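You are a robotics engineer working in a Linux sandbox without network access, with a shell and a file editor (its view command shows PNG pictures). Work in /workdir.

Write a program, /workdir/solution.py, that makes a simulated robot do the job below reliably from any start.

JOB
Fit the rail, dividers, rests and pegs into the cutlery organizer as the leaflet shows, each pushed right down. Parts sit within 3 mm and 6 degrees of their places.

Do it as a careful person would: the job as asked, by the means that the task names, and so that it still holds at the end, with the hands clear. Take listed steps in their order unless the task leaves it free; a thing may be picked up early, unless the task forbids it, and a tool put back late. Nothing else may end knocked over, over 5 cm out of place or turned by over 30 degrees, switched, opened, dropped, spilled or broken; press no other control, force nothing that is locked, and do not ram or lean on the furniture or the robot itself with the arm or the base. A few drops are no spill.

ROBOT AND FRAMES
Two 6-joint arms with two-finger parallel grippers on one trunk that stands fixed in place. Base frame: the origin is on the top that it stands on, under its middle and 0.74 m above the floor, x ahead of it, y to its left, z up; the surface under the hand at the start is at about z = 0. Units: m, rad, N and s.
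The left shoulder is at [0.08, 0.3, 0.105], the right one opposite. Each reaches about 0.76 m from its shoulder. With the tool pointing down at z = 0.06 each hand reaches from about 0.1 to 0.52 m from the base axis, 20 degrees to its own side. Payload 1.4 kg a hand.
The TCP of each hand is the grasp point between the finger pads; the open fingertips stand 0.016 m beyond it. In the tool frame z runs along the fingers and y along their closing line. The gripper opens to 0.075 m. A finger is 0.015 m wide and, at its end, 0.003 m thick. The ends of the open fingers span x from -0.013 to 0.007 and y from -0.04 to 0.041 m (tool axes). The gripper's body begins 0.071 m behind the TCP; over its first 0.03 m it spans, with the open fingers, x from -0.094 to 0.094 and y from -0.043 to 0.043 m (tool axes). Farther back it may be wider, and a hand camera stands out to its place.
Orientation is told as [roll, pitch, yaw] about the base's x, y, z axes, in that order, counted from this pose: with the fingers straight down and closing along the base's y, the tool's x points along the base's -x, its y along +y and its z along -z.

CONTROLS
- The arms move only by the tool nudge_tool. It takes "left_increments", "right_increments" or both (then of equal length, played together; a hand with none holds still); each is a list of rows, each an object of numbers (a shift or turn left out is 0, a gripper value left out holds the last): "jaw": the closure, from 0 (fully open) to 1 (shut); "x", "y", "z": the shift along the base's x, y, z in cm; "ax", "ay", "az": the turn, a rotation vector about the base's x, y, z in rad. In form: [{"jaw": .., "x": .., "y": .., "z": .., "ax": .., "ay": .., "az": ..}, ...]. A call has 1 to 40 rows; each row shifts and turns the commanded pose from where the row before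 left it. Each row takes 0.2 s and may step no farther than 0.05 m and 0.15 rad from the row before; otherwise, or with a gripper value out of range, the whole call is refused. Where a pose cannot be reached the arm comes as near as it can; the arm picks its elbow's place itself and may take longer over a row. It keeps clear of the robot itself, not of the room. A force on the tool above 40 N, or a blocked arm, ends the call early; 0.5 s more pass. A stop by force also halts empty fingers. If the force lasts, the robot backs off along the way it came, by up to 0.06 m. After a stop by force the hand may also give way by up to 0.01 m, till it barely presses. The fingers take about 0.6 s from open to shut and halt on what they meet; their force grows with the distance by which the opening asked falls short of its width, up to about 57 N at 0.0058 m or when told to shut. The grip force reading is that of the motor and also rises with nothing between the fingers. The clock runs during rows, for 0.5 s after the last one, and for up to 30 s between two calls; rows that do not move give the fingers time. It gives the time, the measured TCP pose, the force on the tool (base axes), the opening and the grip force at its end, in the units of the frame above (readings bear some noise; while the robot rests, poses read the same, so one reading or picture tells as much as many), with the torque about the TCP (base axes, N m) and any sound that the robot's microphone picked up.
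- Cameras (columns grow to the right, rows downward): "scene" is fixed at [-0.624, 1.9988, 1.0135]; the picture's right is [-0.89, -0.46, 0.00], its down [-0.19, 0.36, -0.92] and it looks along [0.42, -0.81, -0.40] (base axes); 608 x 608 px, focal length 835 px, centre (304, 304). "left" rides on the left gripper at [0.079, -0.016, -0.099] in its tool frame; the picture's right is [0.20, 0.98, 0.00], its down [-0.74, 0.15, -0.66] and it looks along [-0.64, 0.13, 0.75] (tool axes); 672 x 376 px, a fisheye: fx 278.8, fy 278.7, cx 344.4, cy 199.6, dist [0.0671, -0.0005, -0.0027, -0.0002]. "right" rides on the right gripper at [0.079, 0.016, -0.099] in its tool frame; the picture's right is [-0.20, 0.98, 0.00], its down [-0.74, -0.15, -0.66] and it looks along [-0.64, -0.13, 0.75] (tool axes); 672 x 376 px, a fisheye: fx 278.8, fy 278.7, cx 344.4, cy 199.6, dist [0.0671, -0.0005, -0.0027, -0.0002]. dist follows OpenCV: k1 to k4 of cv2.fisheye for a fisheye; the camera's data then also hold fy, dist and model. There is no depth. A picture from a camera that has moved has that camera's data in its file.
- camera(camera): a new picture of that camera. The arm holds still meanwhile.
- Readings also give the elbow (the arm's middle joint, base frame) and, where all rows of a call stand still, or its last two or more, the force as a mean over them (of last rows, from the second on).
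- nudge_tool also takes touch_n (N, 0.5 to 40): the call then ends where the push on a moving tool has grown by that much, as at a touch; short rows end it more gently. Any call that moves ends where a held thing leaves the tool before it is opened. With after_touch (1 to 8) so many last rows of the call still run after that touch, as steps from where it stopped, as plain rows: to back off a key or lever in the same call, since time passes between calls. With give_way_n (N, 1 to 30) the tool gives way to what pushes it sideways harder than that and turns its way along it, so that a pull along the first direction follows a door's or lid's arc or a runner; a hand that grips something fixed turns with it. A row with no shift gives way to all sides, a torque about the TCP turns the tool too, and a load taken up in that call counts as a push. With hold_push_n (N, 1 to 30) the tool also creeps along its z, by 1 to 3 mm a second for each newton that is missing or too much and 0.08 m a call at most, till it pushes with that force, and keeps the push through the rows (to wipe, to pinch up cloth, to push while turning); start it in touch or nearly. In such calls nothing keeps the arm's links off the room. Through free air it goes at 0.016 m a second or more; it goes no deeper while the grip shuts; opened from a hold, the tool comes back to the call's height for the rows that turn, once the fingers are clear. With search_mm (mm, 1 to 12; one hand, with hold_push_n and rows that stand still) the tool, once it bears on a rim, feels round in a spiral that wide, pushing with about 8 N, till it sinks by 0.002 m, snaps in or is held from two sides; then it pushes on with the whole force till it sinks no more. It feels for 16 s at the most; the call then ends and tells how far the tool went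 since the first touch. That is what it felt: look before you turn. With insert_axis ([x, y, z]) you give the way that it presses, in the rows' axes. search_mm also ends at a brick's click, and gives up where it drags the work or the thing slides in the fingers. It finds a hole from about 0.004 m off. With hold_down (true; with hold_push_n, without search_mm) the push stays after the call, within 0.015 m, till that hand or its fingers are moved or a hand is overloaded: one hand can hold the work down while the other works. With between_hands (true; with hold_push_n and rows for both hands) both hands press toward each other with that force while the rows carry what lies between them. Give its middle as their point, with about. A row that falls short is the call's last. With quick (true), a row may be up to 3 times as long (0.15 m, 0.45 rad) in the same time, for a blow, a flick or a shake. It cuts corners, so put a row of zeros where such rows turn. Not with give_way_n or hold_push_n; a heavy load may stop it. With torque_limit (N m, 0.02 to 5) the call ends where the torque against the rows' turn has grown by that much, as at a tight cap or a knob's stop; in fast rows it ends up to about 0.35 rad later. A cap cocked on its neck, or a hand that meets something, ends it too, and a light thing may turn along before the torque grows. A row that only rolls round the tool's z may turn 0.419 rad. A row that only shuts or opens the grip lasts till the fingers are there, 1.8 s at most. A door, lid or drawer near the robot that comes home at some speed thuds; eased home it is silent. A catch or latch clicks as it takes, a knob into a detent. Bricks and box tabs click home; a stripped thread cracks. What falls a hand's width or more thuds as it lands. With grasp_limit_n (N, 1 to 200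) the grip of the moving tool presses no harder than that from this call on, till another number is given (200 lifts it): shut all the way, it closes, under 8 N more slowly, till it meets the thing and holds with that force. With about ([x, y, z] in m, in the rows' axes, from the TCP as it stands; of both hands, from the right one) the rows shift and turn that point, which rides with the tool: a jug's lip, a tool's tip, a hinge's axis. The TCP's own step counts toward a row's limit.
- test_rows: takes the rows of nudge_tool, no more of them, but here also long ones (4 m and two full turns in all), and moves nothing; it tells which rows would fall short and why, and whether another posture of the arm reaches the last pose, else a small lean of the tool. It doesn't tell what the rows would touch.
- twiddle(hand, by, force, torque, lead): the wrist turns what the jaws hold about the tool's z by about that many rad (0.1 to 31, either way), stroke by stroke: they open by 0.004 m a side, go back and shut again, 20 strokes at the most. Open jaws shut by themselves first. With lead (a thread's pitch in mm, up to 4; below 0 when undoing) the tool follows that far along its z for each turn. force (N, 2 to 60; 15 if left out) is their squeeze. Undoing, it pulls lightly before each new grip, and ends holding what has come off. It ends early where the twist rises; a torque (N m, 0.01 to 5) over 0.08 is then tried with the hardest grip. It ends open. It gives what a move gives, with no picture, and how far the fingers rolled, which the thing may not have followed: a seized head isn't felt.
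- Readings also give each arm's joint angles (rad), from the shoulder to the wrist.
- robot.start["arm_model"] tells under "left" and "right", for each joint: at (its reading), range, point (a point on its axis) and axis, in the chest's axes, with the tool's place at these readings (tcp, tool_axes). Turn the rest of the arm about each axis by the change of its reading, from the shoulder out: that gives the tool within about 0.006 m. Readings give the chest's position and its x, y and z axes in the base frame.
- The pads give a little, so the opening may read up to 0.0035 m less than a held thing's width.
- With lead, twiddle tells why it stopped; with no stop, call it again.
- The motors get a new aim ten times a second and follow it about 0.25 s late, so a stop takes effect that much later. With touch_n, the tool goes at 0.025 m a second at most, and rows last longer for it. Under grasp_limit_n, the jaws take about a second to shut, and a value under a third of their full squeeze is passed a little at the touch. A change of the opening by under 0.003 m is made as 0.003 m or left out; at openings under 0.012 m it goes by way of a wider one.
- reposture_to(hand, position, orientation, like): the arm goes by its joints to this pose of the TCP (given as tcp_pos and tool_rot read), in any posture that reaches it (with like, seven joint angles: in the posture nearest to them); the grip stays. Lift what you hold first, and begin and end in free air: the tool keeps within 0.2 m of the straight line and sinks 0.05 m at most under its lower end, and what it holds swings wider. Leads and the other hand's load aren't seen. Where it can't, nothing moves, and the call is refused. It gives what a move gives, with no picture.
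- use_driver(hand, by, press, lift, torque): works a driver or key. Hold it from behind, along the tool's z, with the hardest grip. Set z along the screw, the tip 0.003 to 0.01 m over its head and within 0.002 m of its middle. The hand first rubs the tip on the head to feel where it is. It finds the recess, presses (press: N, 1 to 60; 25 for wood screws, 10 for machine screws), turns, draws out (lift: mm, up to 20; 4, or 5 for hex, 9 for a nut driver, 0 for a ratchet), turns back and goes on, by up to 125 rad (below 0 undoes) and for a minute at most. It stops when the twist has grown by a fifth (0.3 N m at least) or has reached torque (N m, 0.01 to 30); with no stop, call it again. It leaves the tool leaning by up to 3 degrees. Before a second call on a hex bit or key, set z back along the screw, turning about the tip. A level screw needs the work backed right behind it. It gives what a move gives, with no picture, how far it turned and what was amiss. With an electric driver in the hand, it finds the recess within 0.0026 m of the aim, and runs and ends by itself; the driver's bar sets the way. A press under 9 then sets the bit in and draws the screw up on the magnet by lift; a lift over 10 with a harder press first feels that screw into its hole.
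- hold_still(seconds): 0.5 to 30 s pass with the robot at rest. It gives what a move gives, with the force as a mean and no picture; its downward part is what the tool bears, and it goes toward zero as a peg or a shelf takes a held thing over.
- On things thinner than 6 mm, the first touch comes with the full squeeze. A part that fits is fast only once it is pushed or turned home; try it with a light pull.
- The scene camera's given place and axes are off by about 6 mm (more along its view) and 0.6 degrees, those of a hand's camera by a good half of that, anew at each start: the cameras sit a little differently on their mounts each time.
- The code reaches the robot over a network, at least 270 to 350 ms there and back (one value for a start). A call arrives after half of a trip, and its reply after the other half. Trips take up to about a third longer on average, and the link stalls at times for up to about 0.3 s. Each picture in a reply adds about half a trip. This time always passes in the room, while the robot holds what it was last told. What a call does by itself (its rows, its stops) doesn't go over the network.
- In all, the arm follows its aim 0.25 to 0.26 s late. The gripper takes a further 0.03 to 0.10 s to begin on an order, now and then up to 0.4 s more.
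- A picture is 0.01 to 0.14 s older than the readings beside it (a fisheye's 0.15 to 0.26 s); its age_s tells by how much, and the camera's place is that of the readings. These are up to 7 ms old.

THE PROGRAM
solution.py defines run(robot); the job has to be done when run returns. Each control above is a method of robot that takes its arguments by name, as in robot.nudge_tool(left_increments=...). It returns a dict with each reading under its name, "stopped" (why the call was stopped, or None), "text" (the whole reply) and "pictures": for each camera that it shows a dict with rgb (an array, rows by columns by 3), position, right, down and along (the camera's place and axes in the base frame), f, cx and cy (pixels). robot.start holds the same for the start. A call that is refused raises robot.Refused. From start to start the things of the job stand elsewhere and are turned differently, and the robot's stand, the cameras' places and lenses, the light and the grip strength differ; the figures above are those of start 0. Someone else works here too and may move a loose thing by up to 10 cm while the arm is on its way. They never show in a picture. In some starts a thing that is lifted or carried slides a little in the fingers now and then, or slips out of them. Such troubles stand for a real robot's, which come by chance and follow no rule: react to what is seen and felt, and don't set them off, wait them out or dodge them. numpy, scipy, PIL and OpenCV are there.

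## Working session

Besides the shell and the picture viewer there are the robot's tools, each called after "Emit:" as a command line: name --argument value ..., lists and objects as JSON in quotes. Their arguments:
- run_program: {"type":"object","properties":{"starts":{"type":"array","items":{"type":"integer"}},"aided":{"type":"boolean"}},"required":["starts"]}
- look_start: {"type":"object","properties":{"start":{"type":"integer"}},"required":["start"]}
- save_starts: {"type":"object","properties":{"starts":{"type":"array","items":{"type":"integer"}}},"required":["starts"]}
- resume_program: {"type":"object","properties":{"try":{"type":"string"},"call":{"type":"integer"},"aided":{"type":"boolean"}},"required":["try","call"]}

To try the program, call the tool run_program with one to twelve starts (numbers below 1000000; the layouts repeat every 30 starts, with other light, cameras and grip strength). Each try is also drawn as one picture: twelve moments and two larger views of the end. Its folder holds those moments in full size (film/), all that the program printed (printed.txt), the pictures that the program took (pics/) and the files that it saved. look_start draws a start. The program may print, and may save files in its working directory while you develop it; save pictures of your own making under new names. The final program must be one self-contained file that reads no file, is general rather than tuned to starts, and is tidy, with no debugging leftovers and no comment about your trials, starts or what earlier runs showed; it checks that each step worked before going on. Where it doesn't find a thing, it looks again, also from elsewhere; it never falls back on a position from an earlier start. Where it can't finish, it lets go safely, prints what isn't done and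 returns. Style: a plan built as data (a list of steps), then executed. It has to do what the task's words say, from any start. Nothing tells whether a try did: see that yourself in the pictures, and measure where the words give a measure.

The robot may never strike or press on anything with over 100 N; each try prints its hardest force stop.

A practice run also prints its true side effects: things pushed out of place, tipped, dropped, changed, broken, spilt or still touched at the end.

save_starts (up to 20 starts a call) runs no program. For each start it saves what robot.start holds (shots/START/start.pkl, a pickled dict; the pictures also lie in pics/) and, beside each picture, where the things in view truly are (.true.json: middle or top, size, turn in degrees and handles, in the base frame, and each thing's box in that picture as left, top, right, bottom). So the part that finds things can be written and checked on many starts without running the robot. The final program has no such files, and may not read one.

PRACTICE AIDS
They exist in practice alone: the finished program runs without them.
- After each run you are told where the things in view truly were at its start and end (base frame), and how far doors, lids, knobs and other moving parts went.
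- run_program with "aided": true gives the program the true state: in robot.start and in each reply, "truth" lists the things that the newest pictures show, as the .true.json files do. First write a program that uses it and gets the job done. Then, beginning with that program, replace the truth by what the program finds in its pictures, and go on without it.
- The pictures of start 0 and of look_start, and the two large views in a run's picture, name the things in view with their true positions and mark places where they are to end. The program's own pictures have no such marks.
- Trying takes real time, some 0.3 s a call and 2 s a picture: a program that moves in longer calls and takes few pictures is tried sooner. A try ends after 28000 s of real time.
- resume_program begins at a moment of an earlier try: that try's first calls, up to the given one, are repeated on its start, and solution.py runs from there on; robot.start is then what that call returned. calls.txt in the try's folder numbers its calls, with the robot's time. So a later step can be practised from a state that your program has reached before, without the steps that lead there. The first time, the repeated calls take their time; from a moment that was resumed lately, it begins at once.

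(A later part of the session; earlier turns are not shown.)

```bash
cd /workdir && cat src/d_belief.py src/e_hand.py src/f_room.py
```

```text
# ---------------------------------------------------------------- what is known

class Belief:
    """One Kalman filter over the pose errors of all nodes: arm joints, cameras and things."""

    def __init__(self):
        self.nodes, self.covariance = [], np.zeros((0, 0))

    def relation(self, viewer, node):
        """The node's pose in the viewer's frame, and how its twist there depends on the errors."""
        back = inverse(viewer.frame)
        return back @ node.frame, adjoint(back) @ (node.jacobian() - viewer.jacobian())

    def save(self):
        return self.covariance.copy(), [dict(vars(node)) for node in self.nodes]

    def restore(self, saved):
        self.covariance, states = saved
        for node, state in zip(self.nodes, states):
            vars(node).update(state)

    def doubt(self, jacobian):
        return jacobian @ self.covariance @ jacobian.T

    def absorb(self, jacobian, doubt, step, information):
        """Take in a fit that moved by `step` from a guess with covariance `doubt`."""
        link = self.covariance @ jacobian.T
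        corrections = link @ np.linalg.solve(doubt, step)
        self.covariance -= link @ np.linalg.solve(np.eye(6) + information @ doubt, information) @ link.T
        self.covariance = (self.covariance + self.covariance.T) / 2
        for node in self.nodes:
            node.error = node.error @ untwist(corrections[node.slots])


class Node:
    """A frame that hangs on a parent frame by a nominal pose and an estimated error."""

    def __init__(self, belief, parent, local, doubt):
        self.belief, self.slots = belief, slice(6 * len(belief.nodes), 6 * len(belief.nodes) + 6)
        belief.nodes.append(self)
        belief.covariance = np.pad(belief.covariance, (0, 6))
        self.put(parent, local, doubt)

    @property
    def own(self):
        return self.local @ self.error

    @property
    def frame(self):
        return self.own if self.parent is None else self.parent.frame @ self.own

    def jacobian(self):
        result = np.zeros((6, len(self.belief.covariance))) if self.parent is None else self.parent.jacobian()
        result[:, self.slots] += adjoint(self.frame)
        return result

    def put(self, parent, local, doubt):
        """Forget what was known of this node and start from a new guess."""
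        self.parent, self.local, self.error = parent, local, np.eye(4)
        self.fade(0, doubt)

    def fade(self, kept, doubt):
        """Let the error drift: keep this share of it, and fill its covariance up toward `doubt`."""
        self.error = untwist(kept * twist(self.error))
        self.belief.covariance[self.slots] *= kept
        self.belief.covariance[:, self.slots] *= kept
        self.blur((1 - kept ** 2) * doubt)

    def blur(self, doubt):
        self.belief.covariance[self.slots, self.slots] += doubt


class Thing(Node):
    """A solid on the table, in a fixture or in a hand."""

    def __init__(self, belief, name, shape, parent, local, doubt):
        super().__init__(belief, parent, local, doubt)
        self.name, self.shape = name, shape

    def balls_in(self, frame):
        return np.hstack([carry(inverse(frame) @ self.frame, self.shape.balls[:, :3]), self.shape.balls[:, 3:]])


# ---------------------------------------------------------------- arms

UPPER_ARM, FOREARM, WRIST, TOOL = 0.264, (0.245, 0.06), 0.074, np.array([0.044, 0, 0.1663])
DOWN = pose(turn=np.diag([-1.0, 1.0, -1.0]))
FLANGE = DOWN @ pose(TOOL)
JOINT_AXES = np.eye(3)[[2, 1, 1, 1, 0, 2]]
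JOINT_SPINS = np.array([np.pad(skew(axis), (0, 1)) for axis in JOINT_AXES])
JOINT_PLACES = np.array([shift(), shift(0.02), shift(z=UPPER_ARM), shift(FOREARM[0], 0, FOREARM[1]), shift(z=-WRIST), shift()])
JOINT_DOUBTS = (1.0, 1.2, 1.2, 3.0, 1.5, 1.5)
STRAIGHT_ELBOW = math.atan2(FOREARM[1], FOREARM[0]) - math.pi / 2
WANDER = spread(0.25, 1.0)
FULL_OPENING = 75.5 * MM
MOST_TRIM = np.array([0.02, 0.04, 0.06, 0.04, 0.025, 0.025])

# A tremor of the joints that hardly moves the TCP, but keeps their friction from holding the tool off its way.
TREMOR = np.array([0.008, 0.014, -0.014, 0.014, -0.014, -0.014])

# Balls (x, y, z, radius) that outline a finger, the gripper's body and the camera, in the tool frame.
FINGER_BALLS = MM * np.vstack([
    along([(6, 1.5, 15, 1.4), (6, 6, -12, 1.5), (6, 10, -20, 2), (5, 22, -50, 3), (5, 23, -64, 4)], 6),
    along([(6, 1.5, -4, 1.5), (5, 3, -60, 3)], 9),
    along([(-3.6, 1.5, 15, 1.4), (-17.5, 1.5, 1, 1.5), (-29.5, 3, -17, 2), (-44, 5, -31, 3), (-64, 7, -48, 4),
           (-92, 9, -66, 5)], 7),
    along([(-8, 4, -4, 1.5), (-12, 8, -22, 2), (-28, 15, -50, 4)], 9)])
BODY_BALLS = MM * np.vstack([
    along([(6, -40, -72, 8), (-96, -40, -72, 8), (-96, 40, -72, 8), (6, 40, -72, 8), (6, -40, -72, 8)], 18),
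    [(x, y, -86, 24) for x in (-78, -44, -10) for y in (-25, 0, 25)],
    [(-43, 0, z, 38) for z in (-115, -145, -175)]])
CAMERA_BALLS = MM * np.array([(87, 16, -110, 21), (62, 12, -120, 13), (40, 9, -120, 13), (18, 6, -120, 13)])
NO_BALLS = np.zeros((0, 4))
ARM_RADIUS = 0.04


def links(joints):
    angles = np.asarray(joints)[..., None, None]
    return JOINT_PLACES + np.sin(angles) * JOINT_SPINS + (1 - np.cos(angles)) * (JOINT_SPINS @ JOINT_SPINS)


class Hand:
    """An arm with its gripper and camera.

    Joint angles are kept as turns about JOINT_AXES. A pose is "read" as the motors report it,
    or "true" as the belief has it. The robot is told only steps, and its soft joints sag, so `aim`
    holds the angles at which the arm would now rest in free air, and is trimmed by the readings.
    The kinematics take single poses or stacks of them.
    """

    def __init__(self, robot, belief, name):
        self.robot, self.name, self.side = robot, name, 1 if name == "left" else -1
        self.foot = np.array([0.06, 0.3 * self.side, 0.105])
        ranges = np.array(robot.start["arm_model"][name]["range"])
        self.low, self.high = np.sort([self._turns(column) for column in ranges.T], axis=0)
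        self.low[2] = STRAIGHT_ELBOW + 0.25
        self.chain = [Node(belief, None, pose(self.foot), spread((0.5, 1.0, 0.3), 5))]
        for axis, doubt in zip(JOINT_AXES, JOINT_DOUBTS):
            self.chain.append(Node(belief, self.chain[-1], np.eye(4), spread(axis * doubt + 0.05, 0.4)))
        self.tool = Node(belief, self.chain[-1], FLANGE, WANDER)
        mount = turn(z=-self.side * 11.67 * DEG) @ turn(y=-41.07 * DEG) @ turn(z=90 * DEG)
        self.camera = Node(belief, self.tool, shift(0.0792, -0.0163 * self.side, -0.099) @ mount, spread(0.35, (2, 2, 4.5)))
        self.home = np.array([1.15 * self.side, -0.15, 0.0, -0.4, 0.0, 0.0])
        self.joints = self.load = self.view = None
        self.take(robot.start)
        self.reset_aim()

    def _turns(self, angles):
        heading, shoulder, _, elbow, bend, swing, roll = angles
        return np.array([-self.side * heading, shoulder, elbow - math.pi / 2, bend - math.pi / 2,
                         self.side * (swing - math.pi / 2), self.side * roll])

    def take(self, reply):
        """Follow the readings of a reply."""
        joints = self._turns(reply[self.name + "_joint angles"])
        if self.joints is not None:
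            self.tool.fade(math.exp(-norm(joints - self.joints) / 0.8), WANDER)
        self.joints = joints
        for node, link in zip(self.chain[1:], links(joints)):
            node.local = link
        self.opening = reply[self.name + "_gripper_width"]
        self.force = np.array(reply[self.name + "_ft_force"])
        if norm(self.force) > 8:
            self.tool.blur(WANDER * (norm(self.force) / 12) ** 2)

    def reset_aim(self):
        self.aim, self.trim = self.joints, np.zeros(6)

    def trim_aim(self):
        """Take in what the arm falls short by in free air; the limit keeps an unseen contact from building up."""
        trim = self.trim + 0.6 * (self.joints - self.aim)
        trim /= max(1, (abs(trim) / MOST_TRIM).max())
        self.aim, self.trim = self.aim + trim - self.trim, trim

    def lag(self):
        """The twist by which the tool is off its aim, in the tool's frame."""
        return twist(inverse(self.read_pose(self.aim)) @ self.read_pose(self.joints))

    def read_pose(self, joints):
        return functools.reduce(np.matmul, np.moveaxis(links(joints), -3, 0), pose(self.foot)) @ FLANGE

    def true_frames(self, joints):
        """The true frames of the foot, of the six joints and of the tool."""
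        frames = [self.chain[0].frame]
        for node, link in zip(self.chain[1:], np.moveaxis(links(joints), -3, 0)):
            frames.append(frames[-1] @ link @ node.error)
        return frames + [frames[-1] @ FLANGE @ self.tool.error]

    def true_pose(self, joints):
        return self.true_frames(joints)[-1]

    def _joints_for(self, read):
        x, y, z = np.moveaxis(read[..., :3, 3] - read[..., :3, :3] @ TOOL - self.foot, -1, 0)
        heading = np.arctan2(y, x)
        rows = np.moveaxis((read @ DOWN)[..., :3, :3], (-2, -1), (0, 1))
        ahead, aside = np.cos(heading) * rows[0] + np.sin(heading) * rows[1], np.cos(heading) * rows[1] - np.sin(heading) * rows[0]
        pitch = np.arctan2(ahead[2], rows[2, 2])
        out, up = np.hypot(x, y) - JOINT_PLACES[1, 0, 3] + WRIST * np.sin(pitch), z + WRIST * np.cos(pitch)
        forearm = math.hypot(*FOREARM)
        bend = np.arccos(np.clip((out ** 2 + up ** 2 - UPPER_ARM ** 2 - forearm ** 2) / (2 * UPPER_ARM * forearm), -1, 1))
        shoulder = np.arctan2(out, up) - np.arctan2(forearm * np.sin(bend), UPPER_ARM + forearm * np.cos(bend))
        elbow = bend + STRAIGHT_ELBOW
        return np.stack([heading, shoulder, elbow, pitch - shoulder - elbow,
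                         np.arcsin(np.clip(-aside[2], -1, 1)), np.arctan2(aside[0], aside[1])], -1)

    def solve(self, goal):
        """Joint angles that truly bring the tool to `goal`; out of reach, their slack is negative."""
        joints = self._joints_for(goal)
        for _ in range(3):
            joints = self._joints_for(goal @ inverse(self.true_pose(joints)) @ self.read_pose(joints))
        return joints

    def reaches(self, joints):
        return ((joints > self.low) & (joints < self.high)).all(-1)

    def slack(self, joints):
        """How far the nearest joint is from its stop; a nearly straight elbow counts as one, for it is inexact."""
        return np.minimum(np.minimum(joints - self.low, self.high - joints).min(-1), 0.6 * (joints[..., 2] - self.low[2] - 0.25))

    def cramp(self, joints):
        """From 0 to 1, how likely the robot is to hold the hand back for coming too near the arm's own foot."""
        palm = carry(self.read_pose(joints), [(-0.02, 0, -0.045)])[..., 0, :] - self.foot * (1, 1, 0)
        gap = np.linalg.norm(palm - np.clip(palm, (0, -0.03, 0), (0, 0.03, 0.046)), axis=-1)
        return np.clip((0.142 - gap) / 0.024, 0, 1)

    def balls(self, joints, opening, load):
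        """Balls (x, y, z, radius) round the gripper with its load, the forearm and the upper arm."""
        frames, body = self.true_frames(joints), np.vstack([BODY_BALLS, CAMERA_BALLS * (1, -self.side, 1, 1), load])
        shut = np.vstack([FINGER_BALLS, FINGER_BALLS * (1, -1, 1, 1), body])
        sides = np.repeat([(0, 0.5, 0), (0, -0.5, 0), (0, 0, 0)], [len(FINGER_BALLS)] * 2 + [len(body)], axis=0)
        shoulder, elbow, wrist = (frame[..., :3, 3] for frame in frames[2:5])
        groups = ((carry(frames[-1], shut[:, :3] + np.multiply.outer(opening, sides)), shut[:, 3:]),
                  (np.linspace(wrist, elbow, 6, axis=-2), ARM_RADIUS), (np.linspace(elbow, shoulder, 6, axis=-2), ARM_RADIUS))
        return [np.concatenate([centres, radii + 0 * centres[..., :1]], -1) for centres, radii in groups]

    def load_balls(self):
        return NO_BALLS if self.load is None else self.load.balls_in(self.tool.frame)

    def nudge(self, rows, **options):
        try:
            reply = self.robot.nudge_tool(**{self.name + "_increments": rows}, **options)
        except self.robot.Refused as refusal:
            raise Trouble(f"the {self.name} arm refused to move: {refusal}") from refusal
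        self.take(reply)
        if reply["stopped"] or "out of reach" in reply["text"]:
            self.reset_aim()
            raise Trouble(f"the {self.name} arm was stopped: {reply['stopped'] or 'out of reach'}")

    def play(self, path=(), jaw=None, pace=1.0, pause=0):
        """Move the aim through a list of joint angles, then stand still for `pause` rows."""
        poses = [self.read_pose(self.aim)]
        for start, end in zip([self.aim, *path], path):
            count = 1
            while True:
                steps = self.read_pose(np.linspace(start, end, count + 1))
                size = max(max(norm(b[:3, 3] - a[:3, 3]) / 0.04, norm(rotvec(b @ inverse(a))) / 0.13)
                           for a, b in zip(steps, steps[1:])) / pace
                if size <= 1:
                    break
                count = max(count + 1, math.ceil(count * size))
            poses.extend(steps[1:])
        shifts = np.diff([np.round(frame[:3, 3] * 100, 2) for frame in poses], axis=0)  # the robot takes whole 0.1 mm
        rows = [dict(zip(("x", "y", "z", "ax", "ay", "az"), map(float, (*step, *rotvec(b @ inverse(a))))))
                for step, a, b in zip(shifts, poses, poses[1:])] + [{"x": 0.0} for _ in range(pause)]
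        rows = rows or [{}]
        if jaw is not None:
            rows[0]["jaw"] = min(1.0, max(0.0, 1 - jaw / FULL_OPENING))
        for first in range(0, len(rows), 40):
            self.nudge(rows[first:first + 40])
        self.aim = path[-1] if len(path) else self.aim

    def creep(self, poses):
        """Move the tool exactly through these true poses, one to a row, with a tremor that dies away at the end."""
        path = self.solve(np.array([*poses] + [poses[-1]] * max(3, 8 - len(poses))))
        if not self.reaches(path).all():
            raise Trouble(f"the {self.name} arm is at the end of its reach")
        beats = np.arange(len(path))[::-1]
        self.play(list(path + np.outer((-1) ** beats * np.minimum(beats / 5, 1), TREMOR)), pause=1)


# ---------------------------------------------------------------- room to move

MAST = Shape([(-38, 38, -38, 38, 0, 66), (-250, 30, -34, 34, 0, 900)], rods=[(0, 0, 52, 0, 44)])
ARM_BASE = Shape([(-38, 38, -102, 102, 0, 12), (-42, 42, -42, 42, 0, 130)])
RESTING_ARM = Shape([(-60, 50, -85, 50, 100, 450), (0, 260, 0, 500, 200, 450)])
LEAFLET = Shape([(0, 200, -320, 320, 0, 310)])
UNSEEN = Shape([(-100, 700, -900, 900, 0, 95), (530, 700, -900, 900, 0, 300),
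                (-300, 0, 420, 900, 0, 900), (-300, 0, -900, -420, 0, 900)])
SURROUNDINGS = Shape([(680, 900, -1200, 1200, 0, 900), (-300, 0, 720, 1200, 0, 900), (-300, 0, -1200, -720, 0, 900)])
LEAFLET_LEAN = 26 * DEG
FAR = 0.025
BERTHS = (0.024, 0.015, 0.007)
RAISE = np.array([0, -0.8, 0.1, 0.2, 0, 0])


class Room:
    """Tells how near an arm would come to the table, the things and the robot, and finds ways round them.

    Only one arm works at a time; the other is taken to be at its home.
    """

    def __init__(self, hands, things):
        self.hands, self.things = hands, things
        self.robot = [(MAST, np.eye(4))] + [(ARM_BASE, shift(*hand.foot[:2])) for hand in hands]
        self.fences = [(UNSEEN, np.eye(4))]
        self.random = np.random.default_rng(0)

    def solids(self, skip=()):
        return self.robot + self.fences + [(thing.shape, thing.frame) for thing in self.things if thing not in skip]

    @staticmethod
    def ball_gaps(balls, solids):
        """The gap between each ball and the nearest solid; gaps over FAR are told as FAR."""
        centres, radii = balls[..., :3], balls[..., 3]
        gaps = np.full(radii.shape, FAR)
        low, high = (centres - radii[..., None]).reshape(-1, 3).min(0), (centres + radii[..., None]).reshape(-1, 3).max(0)
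        for shape, frame in solids:
            corners = carry(frame, shape.corners)
            if (corners.min(0) < high + FAR).all() and (corners.max(0) > low - FAR).all():
                gaps = np.minimum(gaps, shape.distance(carry(inverse(frame), centres), FAR + radii) - radii)
        return gaps

    def gap(self, hand, joints, opening, load=NO_BALLS, skip=()):
        """The smallest gap round the arm at each of a stack of joint angles."""
        gripper, forearm, upper_arm = hand.balls(joints, opening, load)
        balls = np.concatenate([gripper, forearm], -2)
        other_arm = RESTING_ARM, np.diag([1, -hand.side, 1, 1]) @ shift(hand.foot[0], abs(hand.foot[1]))
        gaps = np.minimum(self.ball_gaps(balls, self.solids(skip) + [other_arm]), balls[..., 2] - balls[..., 3])
        offsets = gripper[..., None, :3] - upper_arm[..., None, :, :3]
        own = np.sqrt(np.einsum("...k,...k", offsets, offsets)).min(-1) - gripper[..., 3] - ARM_RADIUS
        return np.minimum(gaps.min(-1), own.min(-1))

    def gap_now(self, hand):
        return self.gap(hand, hand.joints, hand.opening, hand.load_balls(), [hand.load])

    def route(self, hand, goal, opening, berth):
        """Joint angles that lead to the goal with a berth that narrows only toward the ends, or None."""
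        load, skip = hand.load_balls(), [hand.load]
        ends = np.array([hand.aim, goal])
        end_poses = hand.true_pose(ends)
        end_gaps = self.gap(hand, ends, opening, load, skip)
        probes = np.vstack([[(0, 0, 0), (0.09, 0, -0.11), (-0.09, 0, -0.07)], load[::max(1, len(load) // 4), :3]])

        def free(a, b):
            sweep = np.linalg.norm(np.diff(carry(hand.true_pose(np.linspace(a, b, 5)), probes), axis=0), axis=2).sum(0).max()
            steps = np.linspace(a, b, 3 + int(sweep / 0.008))
            away = np.linalg.norm(hand.true_pose(steps)[:, None, :3, 3] - end_poses[:, :3, 3], axis=2)
            needed = np.minimum((end_gaps - 0.7 * MM + 0.25 * np.maximum(away - 0.03, 0)).min(1), berth)
            return all((self.gap(hand, steps[some], opening, load, skip) >= needed[some]).all()
                       for some in (slice(2, None, 5), slice(None)))

        if free(*ends):
            return [goal]
        trees = [[[ends[0]]], [[ends[1]]]]
        for attempt in range(300):
            side = attempt % 2
            if attempt < 8:
                stem, joints = trees[side][0], hand.solve(shift(z=0.025 * (attempt // 2 + 1)) @ end_poses[side])
            else:
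                stem = trees[side][self.random.integers(len(trees[side]))]
                jump = self.random.uniform(0.03, min(0.6, 0.1 + attempt / 300)) * (RAISE + 0.5 * self.random.standard_normal(6))
                joints = np.clip(stem[-1] + jump, hand.low + 0.07, hand.high - 0.07)
            if hand.slack(joints) < 0.02 or not free(stem[-1], joints):
                continue
            trees[side].append(stem + [joints])
            partners = sorted(trees[1 - side], key=lambda branch: 0.05 * norm(branch[-1] - joints) - hand.true_pose(branch[-1])[2, 3])
            for partner in partners[:2]:
                if free(joints, partner[-1]):
                    path = (stem + [joints] + partner[::-1])[::1 - 2 * side]
                    for k in range(len(path) - 2, 0, -1):
                        if free(path[k - 1], path[k + 1]):
                            del path[k]
                    return path[1:]
        return None

    def paced(self, hand, path, opening):
        """The path cut into steps of one row each, the shorter the nearer the arm is to something."""
        corners = np.array([hand.aim, *path])
        fine = np.vstack([np.linspace(a, b, 2 + int(norm(b - a) / 0.02))[1:] for a, b in zip(corners, corners[1:])])
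        places = hand.true_pose(np.vstack([corners[:1], fine]))[:, :3, 3]
        lengths = np.maximum(np.linalg.norm(np.diff(places, axis=0), axis=1),
                             0.25 * abs(np.diff(fine, axis=0, prepend=corners[:1])).max(1))
        to_corner = np.linalg.norm(places[1:, None] - hand.true_pose(corners)[:, :3, 3], axis=2).min(1)
        strides = np.minimum(1.5 * self.gap(hand, fine, opening, hand.load_balls(), [hand.load]), 0.01 + 0.6 * to_corner)
        rows = np.append(0, np.cumsum(lengths / np.clip(strides, 0.007, 0.035)))
        marks = np.linspace(0, rows[-1], math.ceil(rows[-1]) + 1)[1:]
        return list(np.stack([np.interp(marks, rows, column) for column in np.vstack([corners[:1], fine]).T], 1))

    def travel(self, hand, goal, jaw=None):
        """Take the arm to these joint angles, after the other has gone home."""
        for other in self.hands:
            if other is not hand and goal is not hand.home and norm(other.aim - other.home) > 0.12:
                self.travel(other, other.home)
        opening = max(hand.opening, jaw or 0)
        for berth in BERTHS:
            path = self.route(hand, goal, opening, berth)
            if path:
                hand.play(self.paced(hand, path, opening), jaw=jaw, pause=2)
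                return hand.reset_aim()
        raise Trouble(f"no free way for the {hand.name} arm")
```

```bash
cd /workdir && cat src/g_bench.py
```

```text
# ---------------------------------------------------------------- looking

CELL = 0.005
TABLE = np.stack(np.meshgrid(np.arange(-0.1, 0.7, CELL), np.arange(-0.95, 0.95, CELL), [0.0]), -1)[:, :, 0]
TABLE_REACH = 0.6
NARROW = 14 * MM
LOOK_LOW, LOOK_HIGH = np.array([-0.9, -0.9, -1.0, -1.2, -1.0, -1.9]), np.array([0.9, 1.1, 1.0, -0.1, 1.0, 1.9])
GRAIN = spread(0.03, 0.1)
SNUG = spread(0.2, 0.2)
NUDGED = spread((0, 0, 1.5), (5, 5, 0))
PLAY_IN_SEAT = {RAIL: spread((0.3, 0.02, 0.1), (0.8, 0.4, 0.05)), LONG_DIVIDER: spread((0.3, 0.02, 0.15), (0.5, 0.4, 0.05)),
                SHORT_DIVIDER: spread((0.3, 0.05, 0.5), (0.5, 0.4, 0.05)), REST: spread((0.1, 0.1, 2), (0.6, 0.6, 0.05)),
                PEG: spread(0.1, (0.6, 0.6, 0.05))}

# What the kit's two stands hold at first: (name, shape, x, y, z in mm).
STOCK = {
    RACK: [("rail", RAIL, 55, RACK_SLOTS[3], 6)] + [("long divider", LONG_DIVIDER, 0, y, 6) for y in RACK_SLOTS[:3]],
    BOARD: [("short divider", SHORT_DIVIDER, 88, y, 6) for y in (-35, 35)]
    + [("peg", PEG, x, y, BOARD_TOP) for x, y in PEG_HOLES],
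}

TOPS = {TRAY: RIM * MM, RACK: 50 * MM, BOARD: BOARD_TOP * MM}
EDGE_WEIGHT = 4
PLAIN = 50  # a thing with fewer edge points in a picture than this is as good as hidden

# The ways in which a loose part can come to rest on a level floor.
ATTITUDES = {
    REST: [shift(z=PIN * MM), shift(z=8.9 * MM) @ turn(x=90 * DEG), shift(z=10.3 * MM) @ turn(y=26.8 * DEG)],
    PEG: [shift(z=PIN * MM), shift(z=8.9 * MM) @ turn(x=90 * DEG)],
    **dict.fromkeys((RAIL, LONG_DIVIDER, SHORT_DIVIDER), [shift()]),
}


def stirred(shape, frame, tumbled, degrees, millimetres):
    """The covariance of a turn and a shift on the floor; a thing that has tumbled may also lean on something."""
    lean, lift = (12, 4) if tumbled else (0.1, 0.2)
    return spread((lean, lean, degrees), (millimetres, millimetres, lift), pose(shape.middle) @ level(frame))


class View(Picture):
    """A picture by a hand's camera; it holds good till that hand moves."""

    def __init__(self, hand, data):
        super().__init__(data)
        self.hand = hand
        self.cover_gripper(hand.camera.own, hand.opening)

    def pixels(self, points):
        return self.project(carry(inverse(self.hand.camera.frame), points))

    def point_at(self, pixel, height):
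        camera = self.hand.camera.frame
        ray = camera[:3, :3] @ self.rays(pixel)
        return camera[:3, 3] + ray * (height - camera[2, 3]) / min(ray[2], -0.05)

    def silhouette(self, shape, frame):
        mask = np.zeros_like(self.blind)
        for box in shape.solids:
            corners = carry(inverse(self.hand.camera.frame) @ frame, list(itertools.product(*box)))
            if corners[:, 2].min() > 0.005:
                cv2.fillConvexPoly(mask, cv2.convexHull(np.rint(self.project(corners)).astype(np.int32)), 1)
        return mask

    def tint(self, model, frame):
        """How strongly the model's coloured parts show their own tone, at this pose in the camera's frame."""
        layers = np.split(self.levels, len(TONES))
        levels = [layers[TONES.index(shape.tone)][self.silhouette(shape, self.hand.camera.frame @ frame @ local) > self.blind]
                  for shape, local in model if shape.tone != "wood"]
        return sum(map(np.sum, levels)) / (1 + sum(map(len, levels)))

    def table_map(self, height):
        """The table from above, in three channels: whether wood stands this high, and the doubled angle of edges there."""
        wood = np.where(self.rgb[..., 0] > 1.25 * self.rgb[..., 2] + 3, 1, -1).astype(np.float32) * (self.blind == 0)
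        low, high = (self.pixels(TABLE + (0, 0, z)).astype(np.float32) for z in (2 * MM, height))
        stands = np.minimum(*(cv2.remap(wood, pixels, None, cv2.INTER_LINEAR) for pixels in (low, high)))
        fine = cv2.resize(high, None, fx=4, fy=4)
        shade = cv2.GaussianBlur(cv2.remap(self.levels[:self.size[1]], fine, None, cv2.INTER_LINEAR), (0, 0), 1)
        slope = (cv2.Sobel(shade, -1, 1, 0) + 1j * cv2.Sobel(shade, -1, 0, 1)) * cv2.remap(abs(wood), fine, None, cv2.INTER_NEAREST)
        edges = slope ** 2 / (abs(slope) ** 2 + 0.25 ** 2)
        channels = [cv2.GaussianBlur(cv2.resize(part, stands.shape[::-1], interpolation=cv2.INTER_AREA), (0, 0), 0.8)
                    for part in (edges.real, edges.imag)]
        return cv2.merge([stands, *channels]) * (np.linalg.norm(TABLE - self.hand.camera.frame[:3, 3], axis=2) < 0.75)[..., None]

    def walnut_mask(self):
        red, green, blue = cv2.split(cv2.GaussianBlur(self.rgb, (0, 0), 1) + 4)
        mask = ((red * blue > 1.0 * green ** 2) & (red > 1.15 * green) & (self.blind == 0)).astype(np.uint8)
        return cv2.morphologyEx(mask, cv2.MORPH_OPEN, np.ones((3, 3), np.uint8))


class Bench:
    """The things on the table: finds them, and keeps track of them from picture to picture.

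    `leads` are patches that may be loose parts, `middle` is the table's middle along y, and `felt` tells
    that touch has shown how the held part lies.
    """

    def __init__(self, robot):
        self.robot, self.belief, self.things = robot, Belief(), []
        self.hands = [Hand(robot, self.belief, name) for name in HANDS]
        self.room = Room(self.hands, self.things)
        self.random = np.random.default_rng(0)
        self.uncalibrated, self.leads, self.middle, self.felt = list(self.hands), [], 0.0, False
        self.tray, self.rack, self.board = (self.add(*kind) for kind in (("organizer", TRAY), ("rack", RACK), ("board", BOARD)))
        for stand in (self.rack, self.board):
            for name, shape, *place in STOCK[stand.shape]:
                self.add(name, shape, stand, pose(np.array(place) * MM))
        for hand in self.hands:
            self.picture(hand, robot.start)

    def add(self, name, shape, parent=None, local=shift(z=-1)):
        """A new thing; till it's found, it is kept out of the way under the table."""
        self.things.append(Thing(self.belief, name, shape, parent, local, SNUG))
        return self.things[-1]

    def picture(self, hand, reply=None):
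        data = (reply or self.robot.camera(camera=hand.name))["pictures"][hand.name]
        if hand in self.uncalibrated and hand.opening > FULL_OPENING - 1 * MM:
            guess, jacobian = self.belief.relation(hand.camera, hand.tool)
            doubt = self.belief.doubt(jacobian) + GRAIN
            fit = fit_model(Picture(data), [(FINGERTIPS, np.eye(4))], guess, doubt, UP)
            if fit.support > 0.7:
                self.belief.absorb(jacobian, doubt, twist(fit.frame @ inverse(guess)), fit.information)
                self.uncalibrated.remove(hand)
        hand.view = View(hand, data)
        return hand.view

    def model(self, thing):
        return [(thing.shape, np.eye(4))] + [(part.shape, part.own) for part in self.things if part.parent is thing]

    def fit(self, view, thing, upset=0):
        """Fit the thing and what it holds, allowing for an upset of this covariance."""
        back = inverse(view.hand.camera.frame)
        guess, jacobian = self.belief.relation(view.hand.camera, thing)
        doubt = self.belief.doubt(jacobian) + adjoint(guess) @ (GRAIN + upset) @ adjoint(guess).T
        others = [(other.shape, other.frame) for other in self.things if thing not in (other, other.parent)]
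        screens = [(shape, back @ frame) for shape, frame in others + self.room.robot]
        fit = fit_model(view, self.model(thing), guess, doubt, back[:3, 2], screens)
        fit.upset, fit.news = upset, (jacobian, doubt, twist(fit.frame @ inverse(guess)), fit.information)
        return fit

    def accept(self, thing, fit, least):
        if fit.support < least or fit.count < 25 or fit.cost > 40:
            return False
        thing.blur(fit.upset)
        self.belief.absorb(*fit.news)
        return True

    def see(self, view, thing, *upsets, least=0.45, margin=0.025):
        """Correct the thing's pose by the picture; an upset is believed only if it fits better by a margin."""
        best = self.fit(view, thing)
        for upset in upsets:
            if best.support < 0.85 or best.cost > 12:
                wider = self.fit(view, thing, upset)
                if wider.count > PLAIN and wider.merit > max(best.merit + margin + 5.5 / wider.count, 0.45):
                    best = wider
        return self.accept(thing, best, least)

    def see_ground(self, view, fixture, strict=True):
        """Take the camera's bearings from this fixture, or from any in view if there is none."""
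        if fixture is None:
            for other in (self.tray, self.rack, self.board):
                fit = self.fit(view, other)
                if fit.count > 200:
                    self.accept(other, fit, 0.6)
        elif not self.see(view, fixture, NUDGED):
            view.hand.tool.blur(30 * WANDER)
            if not self.see(view, fixture, 4 * NUDGED) and strict:
                raise Lost(fixture)

    def choose(self, view, thing, suppose, guesses, least):
        """Let `suppose` put the thing at each of the guesses in turn, and keep the best if it fits."""
        def trial(guess):
            suppose(guess)
            return self.fit(view, thing)

        def worth(guess):
            fit = trial(guess)
            freedom = np.linalg.slogdet(np.eye(6) + fit.information @ fit.news[1])[1]
            return fit.merit + 0.3 * view.tint(self.model(thing), fit.frame) - 0.004 * freedom

        saved = self.belief.save()
        fit = trial(max(guesses, key=worth))
        if fit.count > PLAIN and self.accept(thing, fit, least):
            return True
        self.belief.restore(saved)
        return False

    def recognise(self, view, thing, guesses, least):
        """Try the thing at rough poses taken from this picture, each as (fixture under it, pose, whether tumbled)."""
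        def suppose(guess):
            fixture, frame, tumbled = guess
            thing.put(fixture, inverse(fixture.frame) @ frame if fixture else frame, stirred(thing.shape, frame, tumbled, 30, 100))
            seen, jacobian = self.belief.relation(view.hand.camera, thing)
            middle = carry(seen, thing.shape.middle)
            across = unit(np.cross(middle, (0, 1, 0)))
            sight = pose(middle, np.stack([across, np.cross(unit(middle), across), unit(middle)], 1))
            size = norm(thing.shape.high - thing.shape.low) / MM
            blob = spread(2 + 300 / size + 10 * tumbled, (2 + size / 70, 2 + size / 70, 100), sight)
            self.belief.absorb(jacobian, self.belief.doubt(jacobian) + GRAIN, np.zeros(6), inverse(blob))

        return self.choose(view, thing, suppose, guesses, least)

    def see_load(self, view):
        """Measure how a held part lies in the fingers, between which it may have swivelled or slid."""
        part = view.hand.load

        def slip(degrees, across, down):
            return spread((0, degrees, 0), (across, 0, down), inverse(part.own))

        def suppose(local):
            part.put(view.hand.tool, local, SNUG)
            part.blur(slip(7, 4, 6))

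        slips = [] if self.felt else [slip(4, 0.5, 0.5), slip(3, 1.5, 6)]
        if self.fit(view, part).count > PLAIN and not self.see(view, part, *slips, margin=0.12 if part.shape is REST else 0.025):
            self.choose(view, part, suppose, [turn(y=k * 12 * DEG) @ part.own for k in range(-6, 7)], 0.65)

    def feel_load(self, view, excess):
        """Take in that a held part hangs this much lower than thought, along the line on which sight is weakest."""
        part = view.hand.load
        way = carry(part.frame, part.shape.middle) - view.hand.camera.frame[:3, 3] if part.shape is REST else UP
        part.error = part.error @ inverse(part.frame) @ pose(-excess * way / way[2]) @ part.frame
        part.blur(spread(0.5, (2, 2, 0.3), level(part.frame)))
        self.see(view, part)
        self.felt = True

    def sights(self, view, cameras, points, distance, solids=()):
        """How well each camera pose shows each point, from 0 to 1."""
        local = carry(inverse(cameras), points)
        lengths = np.linalg.norm(local, axis=-1)
        steep = np.clip(((cameras[:, None, 2, 3] - points[:, 2]) / lengths - 0.35) / 0.4, 0, 1)
        result = view.open_at(view.project(local)) * steep * np.exp(-3 * np.log(lengths / distance) ** 2)
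        result *= np.clip(2.5 * local[..., 2] / lengths - 1, 0, 1)
        for (row, camera), (shape, frame) in itertools.product(zip(result, cameras), solids):
            row *= ~shape.hides(carry(inverse(frame), points), carry(inverse(frame), camera[:3, 3]))
        return result

    def screens(self, skip=()):
        return self.room.robot + [(thing.shape, thing.frame) for thing in self.things
                                  if thing.parent not in [hand.tool for hand in self.hands] and thing not in skip]

    def look(self, points, distance, weights=None, skip=(), unlike=np.zeros(3)):
        """Take a picture from where a camera best shows the points from about this distance, along a line unlike this one."""
        weights = np.full(len(points), 1 / len(points)) if weights is None else weights / weights.sum()
        options = []
        for hand in self.hands:
            joints = self.random.uniform(LOOK_LOW, LOOK_HIGH, (12000, 6))
            joints[:, 0] += math.atan2(*(weights @ points - hand.foot)[1::-1])
            cameras = hand.true_pose(joints) @ hand.camera.own
            toward = weights @ points - cameras[:, :3, 3]
            promise = (unit(toward) * cameras[:, :3, 2]).sum(1) - unit(toward)[:, 2]
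            sameness = np.clip(5 * unit(toward) @ unit(unlike) - 4, 0, 1)
            promise -= abs(np.log(np.linalg.norm(toward, axis=1) / distance)) + 9 * (hand.slack(joints) < 0.06) + sameness
            joints, cameras, sameness = (each[np.argsort(-promise)[:400]] for each in (joints, cameras, sameness))
            toll = 0.03 * np.linalg.norm(joints - hand.aim, axis=1) + 0.15 * (hand.load is not None) + hand.cramp(joints) + 0.6 * sameness
            toll += 9 * (self.room.gap(hand, joints, hand.opening, hand.load_balls(), [hand.load]) < 0.02)
            best = np.argsort(toll - self.sights(hand.view, cameras, points, distance) @ weights)[:12]
            worth = self.sights(hand.view, cameras[best], points, distance, self.screens(skip)) @ weights - toll[best]
            options += [(value, hand, joints[k]) for value, k in zip(worth, best) if value > -1]
        for _, hand, joints in sorted(options, key=lambda option: -option[0])[:4]:
            with contextlib.suppress(Trouble):
                self.room.travel(hand, joints, None if hand.load or hand in self.uncalibrated else NARROW)
                return self.picture(hand)
        raise Trouble("no camera can be brought to look")

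    def look_at(self, thing, frame, distance):
        return self.look(carry(frame, thing.shape.corners), distance, skip=self.things)

    def footprint(self, view, fixture):
        """Where on the table the fixture's outline and top edges best match the picture, as (score, pose)."""
        model = self.model(fixture)
        corners = [carry(local, shape.corners)[:, :2] / CELL for shape, local in model]
        half = round(np.linalg.norm(np.vstack(corners), axis=1).max()) + 4
        inside = np.zeros((2 * half + 1,) * 2, np.uint8)
        for outline in corners:
            cv2.fillConvexPoly(inside, cv2.convexHull(np.rint(outline + half).astype(np.int32)), 1)
        ring = cv2.dilate(inside, np.ones((7, 7), np.uint8)) - inside
        places = np.vstack([carry(local, shape.edges[:, :3]) for shape, local in model])
        ways = np.vstack([shape.edges[:, 3:6] @ local[:3, :3].T for shape, local in model])
        top = abs(places[:, 2] - TOPS[fixture.shape]) < 0.7 * MM
        edges = np.zeros(inside.shape, complex)
        np.add.at(edges, tuple(np.rint(places[top, 1::-1] / CELL + half).astype(int).T), -(ways[top, 0] + 1j * ways[top, 1]) ** 2)
        area, edges = inside / inside.sum() - ring / ring.sum(), EDGE_WEIGHT * edges / top.sum()
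        table = np.pad(view.table_map(TOPS[fixture.shape]), ((half, half), (half, half), (0, 0)))
        found = []
        for angle in range(0, 360, 3):
            turned = edges * np.exp(2j * angle * DEG)
            template = cv2.warpAffine(np.dstack([area, turned.real, turned.imag]).astype(np.float32),
                                      cv2.getRotationMatrix2D((half, half), -angle, 1), inside.shape)
            _, score, _, (column, row) = cv2.minMaxLoc(cv2.matchTemplate(table, template, cv2.TM_CCORR))
            found.append((score, flat(*TABLE[row, column, :2], angle * DEG)))
        return max(found, key=lambda match: match[0])

    def scan(self, fixtures):
        """Look along the table and give the likeliest rough pose of each fixture."""
        matches = [[] for _ in fixtures]
        for y in (0.5, 0.17, -0.17, -0.5):
            view = self.look(np.array([(0.3 + a, y + b, 0) for a in (-0.15, 0, 0.15) for b in (-0.2, 0, 0.2)]), 0.42, skip=self.things)
            for fixture, found in zip(fixtures, matches):
                found.append(self.footprint(view, fixture))
        return [max(found, key=lambda match: match[0])[1] for found in matches]

    def find_fixture(self, fixture, hint):
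        for attempt in range(6):
            if attempt in (2, 4):
                hint, = self.scan([fixture])
            view = self.look_at(fixture, hint, 0.36)
            _, hint = self.footprint(view, fixture)
            if self.recognise(view, fixture, [(None, frame, False) for frame in (hint, hint @ turn(z=math.pi))], 0.55):
                return
        raise Trouble(f"the {fixture.name} can't be found")

    def blobs(self, view, part):
        """Patches of walnut that no known thing explains, as (mask, middle on the table)."""
        mask = view.walnut_mask()
        for thing in self.things:
            if thing is not part and thing.shape.tone == "walnut":
                mask &= 1 - cv2.dilate(view.silhouette(thing.shape, thing.frame), np.ones((7, 7), np.uint8))
        count, labels, stats, middles = cv2.connectedComponentsWithStats(mask)
        found = []
        for k in range(1, count):
            point = view.point_at(middles[k], 0.02)
            area = stats[k, cv2.CC_STAT_AREA] * (norm(point - view.hand.camera.frame[:3, 3]) / view.focal[0] / MM) ** 2
            on_table = -0.09 < point[0] < 0.52 and abs(point[1] - self.middle) < TABLE_REACH + 0.05
            if 250 < area < 4000 and stats[k, cv2.CC_STAT_AREA] > 60 and on_table:
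                found.append(((labels == k).astype(np.uint8), point))
        return found

    def set_down(self, view, pixel, shape, attitude):
        """The fixture, if any, that a part rests on whose middle is seen at this pixel, and the part's pose."""
        def on_floor(height):
            middle = carry(attitude, shape.middle)
            return pose(view.point_at(pixel, height + middle[2]) - middle) @ attitude

        for fixture in (self.tray, self.rack, self.board):
            slab, back = fixture.shape.boxes[0], inverse(fixture.frame)
            standing, sunk = on_floor(slab[2, 1]), on_floor(slab[2, 1] - PIN * MM)
            if attitude[2, 2] > 0.99 and any(norm((back @ sunk)[:2, 3] - hole[:2]) < 12 * MM for hole in fixture.shape.holes):
                return fixture, sunk
            if (abs(carry(back @ standing, shape.middle) - slab.mean(1)) < np.diff(slab)[:, 0] / 2)[:2].all():
                return fixture, standing
        return None, on_floor(0)

    def likely_poses(self, view, shape, mask):
        """The few resting poses of the shape whose silhouettes best cover the mask, as guesses to recognise it by."""
        pixel, scored = np.argwhere(mask).mean(0)[::-1], []
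        for attitude, angle in itertools.product(ATTITUDES[shape], range(0, 360, 12)):
            if attitude[2, 2] < 0.99 or angle < 360 / len(shape.turns):
                fixture, frame = self.set_down(view, pixel, shape, turn(z=angle * DEG) @ attitude)
                silhouette = view.silhouette(shape, frame) & (view.blind == 0)
                scored.append(((silhouette & mask).sum() / (silhouette | mask).sum(), fixture, frame))
        best = sorted(scored, key=lambda entry: -entry[0])[:8]
        return [(fixture, frame, tumbled) for _, fixture, frame in best for tumbled in (False, True)]

    def find_part(self, part):
        """Search the table for a loose part, outward from where it was last."""
        near = part.frame[:3, 3] * (1, 1, 0)
        part.put(None, shift(*near[:2], -1), SNUG)
        unseen = TABLE[::8, ::8].reshape(-1, 3) + (0, 0, 0.025)
        unseen = unseen[(unseen[:, 0] < 0.5) & (abs(unseen[:, 1] - self.middle) < TABLE_REACH)]
        unseen = unseen[self.room.ball_gaps(np.pad(unseen, ((0, 0), (0, 1))), self.room.solids()) > 0.005]
        weights = np.exp(-np.linalg.norm(unseen - near, axis=1) / 0.08)
        for _ in range(14):
            while self.leads:
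                point = self.leads.pop(int(np.argmin([norm(lead - near) for lead in self.leads])))
                if self.examine(part, point):
                    return
            some = np.argsort(-weights)[:100]
            view = self.look(unseen[some], 0.28, weights[some])
            self.see(view, self.board, NUDGED)
            weights *= 1 - 0.995 * np.minimum(2.5 * self.sights(view, view.hand.camera.frame[None], unseen, 0.28, self.screens())[0], 1)
            self.leads = [point for _, point in self.blobs(view, part)]
        raise Trouble(f"a {part.name} can't be found")

    def examine(self, part, point):
        """Take close looks at a patch of walnut from two sides, and tell whether it is this part."""
        around = point + 0.02 * np.array([(1, 1, 0), (1, -1, 0), (-1, 1, 0), (-1, -1, 0), (0, 0, 0.8)])
        sight, known = np.zeros(3), False
        for _ in range(4):
            view = self.look(around, 0.19, skip=[part], unlike=sight)
            sight = point - view.hand.camera.frame[:3, 3]
            self.see_ground(view, None)
            if known and self.see(view, part, stirred(part.shape, part.frame, True, 5, 5), least=0.6):
                return True
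            close = [mask for mask, middle in self.blobs(view, part) if norm(middle - point) < 0.04]
            if not close:
                break
            known = self.recognise(view, part, [guess for mask in close for guess in self.likely_poses(view, part.shape, mask)], 0.55)
        return known

    def find(self, thing, places):
        """Look for a thing that isn't where it was thought to be; a part may have stayed at one of these places."""
        if thing.shape in TOPS:
            return self.find_fixture(thing, thing.frame)
        last = thing.frame
        for place in places:
            if place.fixture and norm((place.frame - last)[:3, 3] * (1, 1, 0.4)) < 0.03:
                thing.put(place.fixture, place.local @ place.nearest_turn(last), PLAY_IN_SEAT[thing.shape])
                view = self.look_at(thing, thing.frame, 0.2)
                self.see_ground(view, place.fixture)
                if self.see(view, thing, spread((0, 0, 2), (4, 0.5, 0)), least=0.55):
                    return
        thing.put(None, last, SNUG)
        self.find_part(thing)

    def survey(self):
        """Find the organizer and the two stands, and give the loose rests, which are yet to be found."""
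        for hand in self.hands:
            hand.play([np.append(hand.aim[0], hand.home[1:]), hand.home], pace=0.8)
        fixtures = [self.tray, self.rack, self.board]
        for fixture, hint in zip(fixtures, self.scan(fixtures)):
            self.find_fixture(fixture, hint)
        self.middle = (self.rack.frame[1, 3] + self.board.frame[1, 3]) / 2
        front = max(carry(fixture.frame, fixture.shape.corners)[:, 0].max() for fixture in fixtures) + 0.015
        self.room.fences = [(SURROUNDINGS, shift(y=self.middle)),
                            (LEAFLET, shift(front, self.tray.frame[1, 3]) @ turn(y=LEAFLET_LEAN))]
        return [self.add("rest", REST, None, self.board.frame @ shift(-0.12, 0, -1)) for _ in REST_HOLES]
```

```bash
cd /workdir && cat src/h_plan.py
```

```text
# ---------------------------------------------------------------- grips and places

PLAY = 7 * MM
CLEAR = 40 * MM
LEG_COST = 6.0

Grip = collections.namedtuple("Grip", "tool width cost")

# One carry of a part. `places` are its seat, its origin and the stopovers, `to_go` the cost left from each.
Leg = collections.namedtuple("Leg", "cost part hand grip places to_go")
SEAT, ORIGIN = 0, 1


def tool_at(x, z, yaw, tilt):
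    """A tool pose in a part's frame: the TCP at x, z (mm), the wrist tilted toward the camera's side."""
    return flat(x * MM, 0, yaw, z * MM) @ turn(y=-tilt) @ DOWN


def tilt_cost(tilt):
    return ((tilt - 0.2) / 0.4) ** 2


def plate_grips(length, notches):
    """Grips on a plate's faces. The camera should see enough of the plate to tell where its far end is,
    and an end or a notch, to tell if it slides."""
    def cost(x, ahead):
        shown = min(80, length / 2 - x * ahead)
        marked = any(15 < (mark - x) * ahead < 70 for mark in (-length / 2, *notches, length / 2))
        return 1.5 * ((length / 2 + abs(x)) / shown / 3) ** 2 + 4 * (not marked) + (x / 120) ** 2

    reach = length / 2 - 22
    return [Grip(tool_at(x, 35, yaw, tilt), 6 * MM, cost(x, -math.cos(yaw)) + tilt_cost(tilt))
            for x in np.linspace(-reach, reach, 1 + 2 * max(2, round(reach / 14)))
            if all(abs(x - notch) > 16 for notch in notches)
            for yaw in (0, math.pi) for tilt in (-0.3, -0.1, 0.05, 0.2, 0.35, 0.5, 0.62)]


def end_grip(z, tilt):
    """A grip on a rest's two ends, from above or from its side; one halfway between stands a lying rest up."""
    return Grip(shift(0, -10 * MM * np.clip(tilt / 0.7, -1, 1)) @ tool_at(0, z, math.pi / 2, tilt), 45.6 * MM, 2)


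def prong_grip(x, yaw, tilt):
    """A grip on a lying rest, from its underside to an outer prong, good only to move it to a better spot."""
    return Grip(shift(z=14.9 * MM) @ turn(x=90 * DEG) @ tool_at(x, 10.5, yaw, tilt), 29.8 * MM, 4 + tilt_cost(tilt))


TILTS = np.arange(-27, 28) * 0.075
GRIPS = {
    RAIL: plate_grips(368, SLOTS),
    LONG_DIVIDER: plate_grips(248, ()),
    SHORT_DIVIDER: plate_grips(73, ()),
    PEG: [Grip(tool_at(0, 52, 0, tilt), 17.8 * MM, min(tilt_cost(tilt), 4)) for tilt in TILTS],
    REST: [Grip(tool_at(x, z, 0, tilt), 17.8 * MM, tilt_cost(tilt) + (x / 12) ** 2 + (z - 23) / 8)
           for x in (-12, -6, 0, 6, 12) for z in (23, 27) for tilt in np.arange(-4, 8) * 0.1]
    + [end_grip(z, tilt) for z in (12, 18, 24) for tilt in TILTS]
    + [prong_grip(x, yaw, tilt) for x in (-19, 19) for yaw in (0, math.pi) for tilt in (0, 0.2, 0.4)],
}


class Place:
    """A pose for a part of this shape, in a fixture or on the table.

    `gates` are the heights above it at which the part must pass a narrow spot on its way down,
    and `rise` is the height at which it is free.
    """

    def __init__(self, shape, fixture, local):
        self.shape, self.fixture, self.local = shape, fixture, local
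        in_tray, pinned = fixture is not None and fixture.shape is TRAY, shape in PINNED
        self.rise = (RIM - FLOOR + 6 + PIN * pinned) * MM if in_tray else CLEAR
        if fixture is None:
            self.gates = []
        elif pinned:
            self.gates = [44 * MM, PIN * MM] if in_tray and shape is REST else [PIN * MM]
        elif in_tray:
            self.gates = [44 * MM] if shape is RAIL else [44 * MM, 22 * MM]
        else:
            self.gates = [15 * MM]

    @property
    def frame(self):
        return self.local if self.fixture is None else self.fixture.frame @ self.local

    def nearest_turn(self, frame):
        return min(self.shape.turns, key=lambda other: norm(self.frame @ other - frame))

    def holds(self, part):
        off = inverse(self.frame @ self.nearest_turn(part.frame)) @ part.frame
        askew = norm(rotvec(off)) * (part.shape is not PEG)
        return part.parent is self.fixture and norm(off[:3, 3]) < 2.5 * MM and askew < 4 * DEG


class Planner:
    """Chooses the hand and the grip for a part, and stopovers where no single grip will do.

    It shuns tool poses like those in `failures`, at which something has gone wrong.
    """

    def __init__(self, bench):
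        self.bench, self.room = bench, bench.room
        self.failures = {hand: [] for hand in bench.hands}

    def efforts(self, hand, part, places, grips, least_gap=0.8 * MM):
        """How hard each grip is at each place and each of the part's turns; infinite where it can't be done."""
        tools = np.array([place.frame for place in places])[:, None, None] @ part.shape.turns @ np.array([[grip.tool] for grip in grips])
        widths, rises = np.array([grip.width for grip in grips]), np.array([place.rise for place in places])
        aslant = np.array([abs(place.frame[2, :3]).max() < 0.99 for place in places])
        result = np.full(tools.shape[:3], np.inf)
        index = np.argwhere((tools[..., 2, 2] < -0.4) & (abs(tools[..., 2, 1]) < 0.2 + 0.3 * aslant[:, None, None]))
        for chunk in np.array_split(index, 1 + len(index) // 300):
            low = tools[tuple(chunk.T)]
            joints = hand.solve(np.array([low, low + np.multiply.outer(rises[chunk[:, 0]], shift(z=1) - shift())]))
            slack = hand.slack(joints).min(0)
            good = slack > 0.025
            if good.any():
                gap = self.room.gap(hand, joints[0, good], widths[chunk[good, 1]] + 2 * PLAY, skip=[part])
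                cost = (0.1 / slack[good]) ** 2 + (7 * MM / (np.maximum(gap, 0) + 2 * MM)) ** 2 + 3 * np.maximum(-gap, 0) / MM
                cost += (low[good, 2, 1] / 0.1) ** 2 + 2 * LEG_COST * hand.cramp(joints[:, good]).max(0)
                for failed in self.failures[hand]:
                    cost += LEG_COST * np.exp(-(((low[good] - failed) * (2, 2, 2, 50)) ** 2).sum((1, 2)))
                result[tuple(chunk[good].T)] = np.where(gap > least_gap, cost, np.inf)
        return result

    def table(self, part, places, wanted):
        """Efforts at the best turn, by place, hand and grip; grips that aren't wanted are left infinite."""
        grips = GRIPS[part.shape]
        result = np.full((len(places), *wanted.shape), np.inf)
        for k, hand in enumerate(self.room.hands):
            if wanted[k].any() and places:
                result[:, k, wanted[k]] = self.efforts(hand, part, places, list(itertools.compress(grips, wanted[k]))).min(2)
        return result + [grip.cost / 2 for grip in grips]

    def free(self, part, places):
        """Those of the places at which the part would be clear of all else."""
        def is_free(place):
            balls = np.hstack([carry(place.frame, part.shape.balls[:, :3]), part.shape.balls[:, 3:]])
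            gap = self.room.ball_gaps(balls, self.room.solids([part, place.fixture])).min()
            return gap > (8 if place.fixture else 18) * MM and (abs(balls[:, 1] - self.bench.middle) < TABLE_REACH).all()

        return list(filter(is_free, places))

    def table_spots(self, part, attitude):
        spots = itertools.product((0.11, 0.16, 0.23, 0.3, 0.37), np.arange(-0.56, 0.57, 0.07), np.arange(0, 360, 45) * DEG)
        return self.free(part, [Place(part.shape, None, flat(x, self.bench.middle + y, yaw) @ attitude) for x, y, yaw in spots])

    def stopovers(self, part):
        """Free holes for a part with a pin; free spots on the table for one that can stay as it lies or stands."""
        places, shape = [], part.shape
        if shape in PINNED:
            yaws = np.arange(0, 180, 22.5 if shape is REST else 180) * DEG
            places += self.free(part, [Place(shape, self.bench.board, flat(x, y, yaw, z)) for x, y, _, z in BOARD.holes for yaw in yaws])
        if shape not in PINNED or part.frame[2, 2] < 0.5:
            places += self.table_spots(part, min(ATTITUDES[shape], key=lambda attitude: norm(attitude[2, :3] - part.frame[2, :3])))
        return places

    def last_resorts(self, part):
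        """Spots at which a held part can be laid on the table, however it lies in the fingers."""
        attitude = tool_at(0, 0, 0, 0.2) @ part.own
        lowest = (carry(attitude, part.shape.balls[:, :3])[:, 2] - part.shape.balls[:, 3]).min()
        return self.table_spots(part, shift(z=max(-lowest, 20 * MM)) @ attitude)

    @staticmethod
    def tolls(part, places):
        return np.array([2 * norm(place.frame[:2, 3] - part.frame[:2, 3]) + (place.fixture is None) for place in places])

    def first_leg(self, part, seat, stages):
        """The first leg of the cheapest way to the seat with up to so many legs; its cost is infinite if there is none."""
        grips, places = GRIPS[part.shape], [seat, Place(part.shape, part.parent, part.own)]
        wanted = np.ones((len(self.room.hands), len(grips)), bool)
        efforts = self.table(part, places, wanted)
        if stages > 1:
            places += self.stopovers(part)
            wanted = wanted if stages > 2 else np.isfinite(efforts).any(0)
            efforts = np.concatenate([efforts, self.table(part, places[2:], wanted)])
        to_go = np.where(np.arange(len(places)) == SEAT, 0, np.inf)
        for _ in range(stages):
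            costs = efforts + (efforts + to_go[:, None, None]).min(0) + LEG_COST
            to_go = np.minimum(to_go, costs.min((1, 2)) + self.tolls(part, places))
        side, number = np.unravel_index(costs[ORIGIN].argmin(), costs[ORIGIN].shape)
        hand, grip = self.room.hands[side], grips[number]
        best_turn = part.shape.turns[self.efforts(hand, part, [places[ORIGIN]], [grip]).argmin()]
        return Leg(to_go[ORIGIN], part, hand, grip._replace(tool=best_turn @ grip.tool), places, to_go)

    def plan(self, parts, seat):
        """The first leg for whichever of these parts is easiest to bring to the seat."""
        for stages in (1, 2, 3):
            best = min((self.first_leg(part, seat, stages) for part in parts), key=lambda leg: leg.cost)
            if best.cost < (stages + 1) * LEG_COST + 3 * stages - 1:
                break
        if not np.isfinite(best.cost):
            raise Lost(self.bench.random.choice(parts), "can't be brought to its seat with any grip")
        return best

    def destination(self, leg):
        """Where to take the part as it now lies in the hand."""
        part, grip = leg.part, leg.grip._replace(tool=inverse(leg.part.own))
        costs = self.efforts(leg.hand, part, leg.places, [grip], -2 * MM)[:, 0] + leg.to_go[:, None]
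        places = leg.places
        for spares, toll in ((self.stopovers, 3), (self.last_resorts, 5)):
            if costs.min() > leg.cost + toll * LEG_COST and (spare := spares(part)):
                extra = self.efforts(leg.hand, part, spare, [grip])[:, 0] + self.tolls(part, spare)[:, None]
                places, costs = places + spare, np.vstack([costs, extra + leg.cost + (toll - 0.5) * LEG_COST])
        if not np.isfinite(costs.min()):
            raise Trouble(f"the {part.name} can't be set down as it is held")
        number, best_turn = np.unravel_index(costs.argmin(), costs.shape)
        return Place(part.shape, places[number].fixture, places[number].local @ part.shape.turns[best_turn])
```

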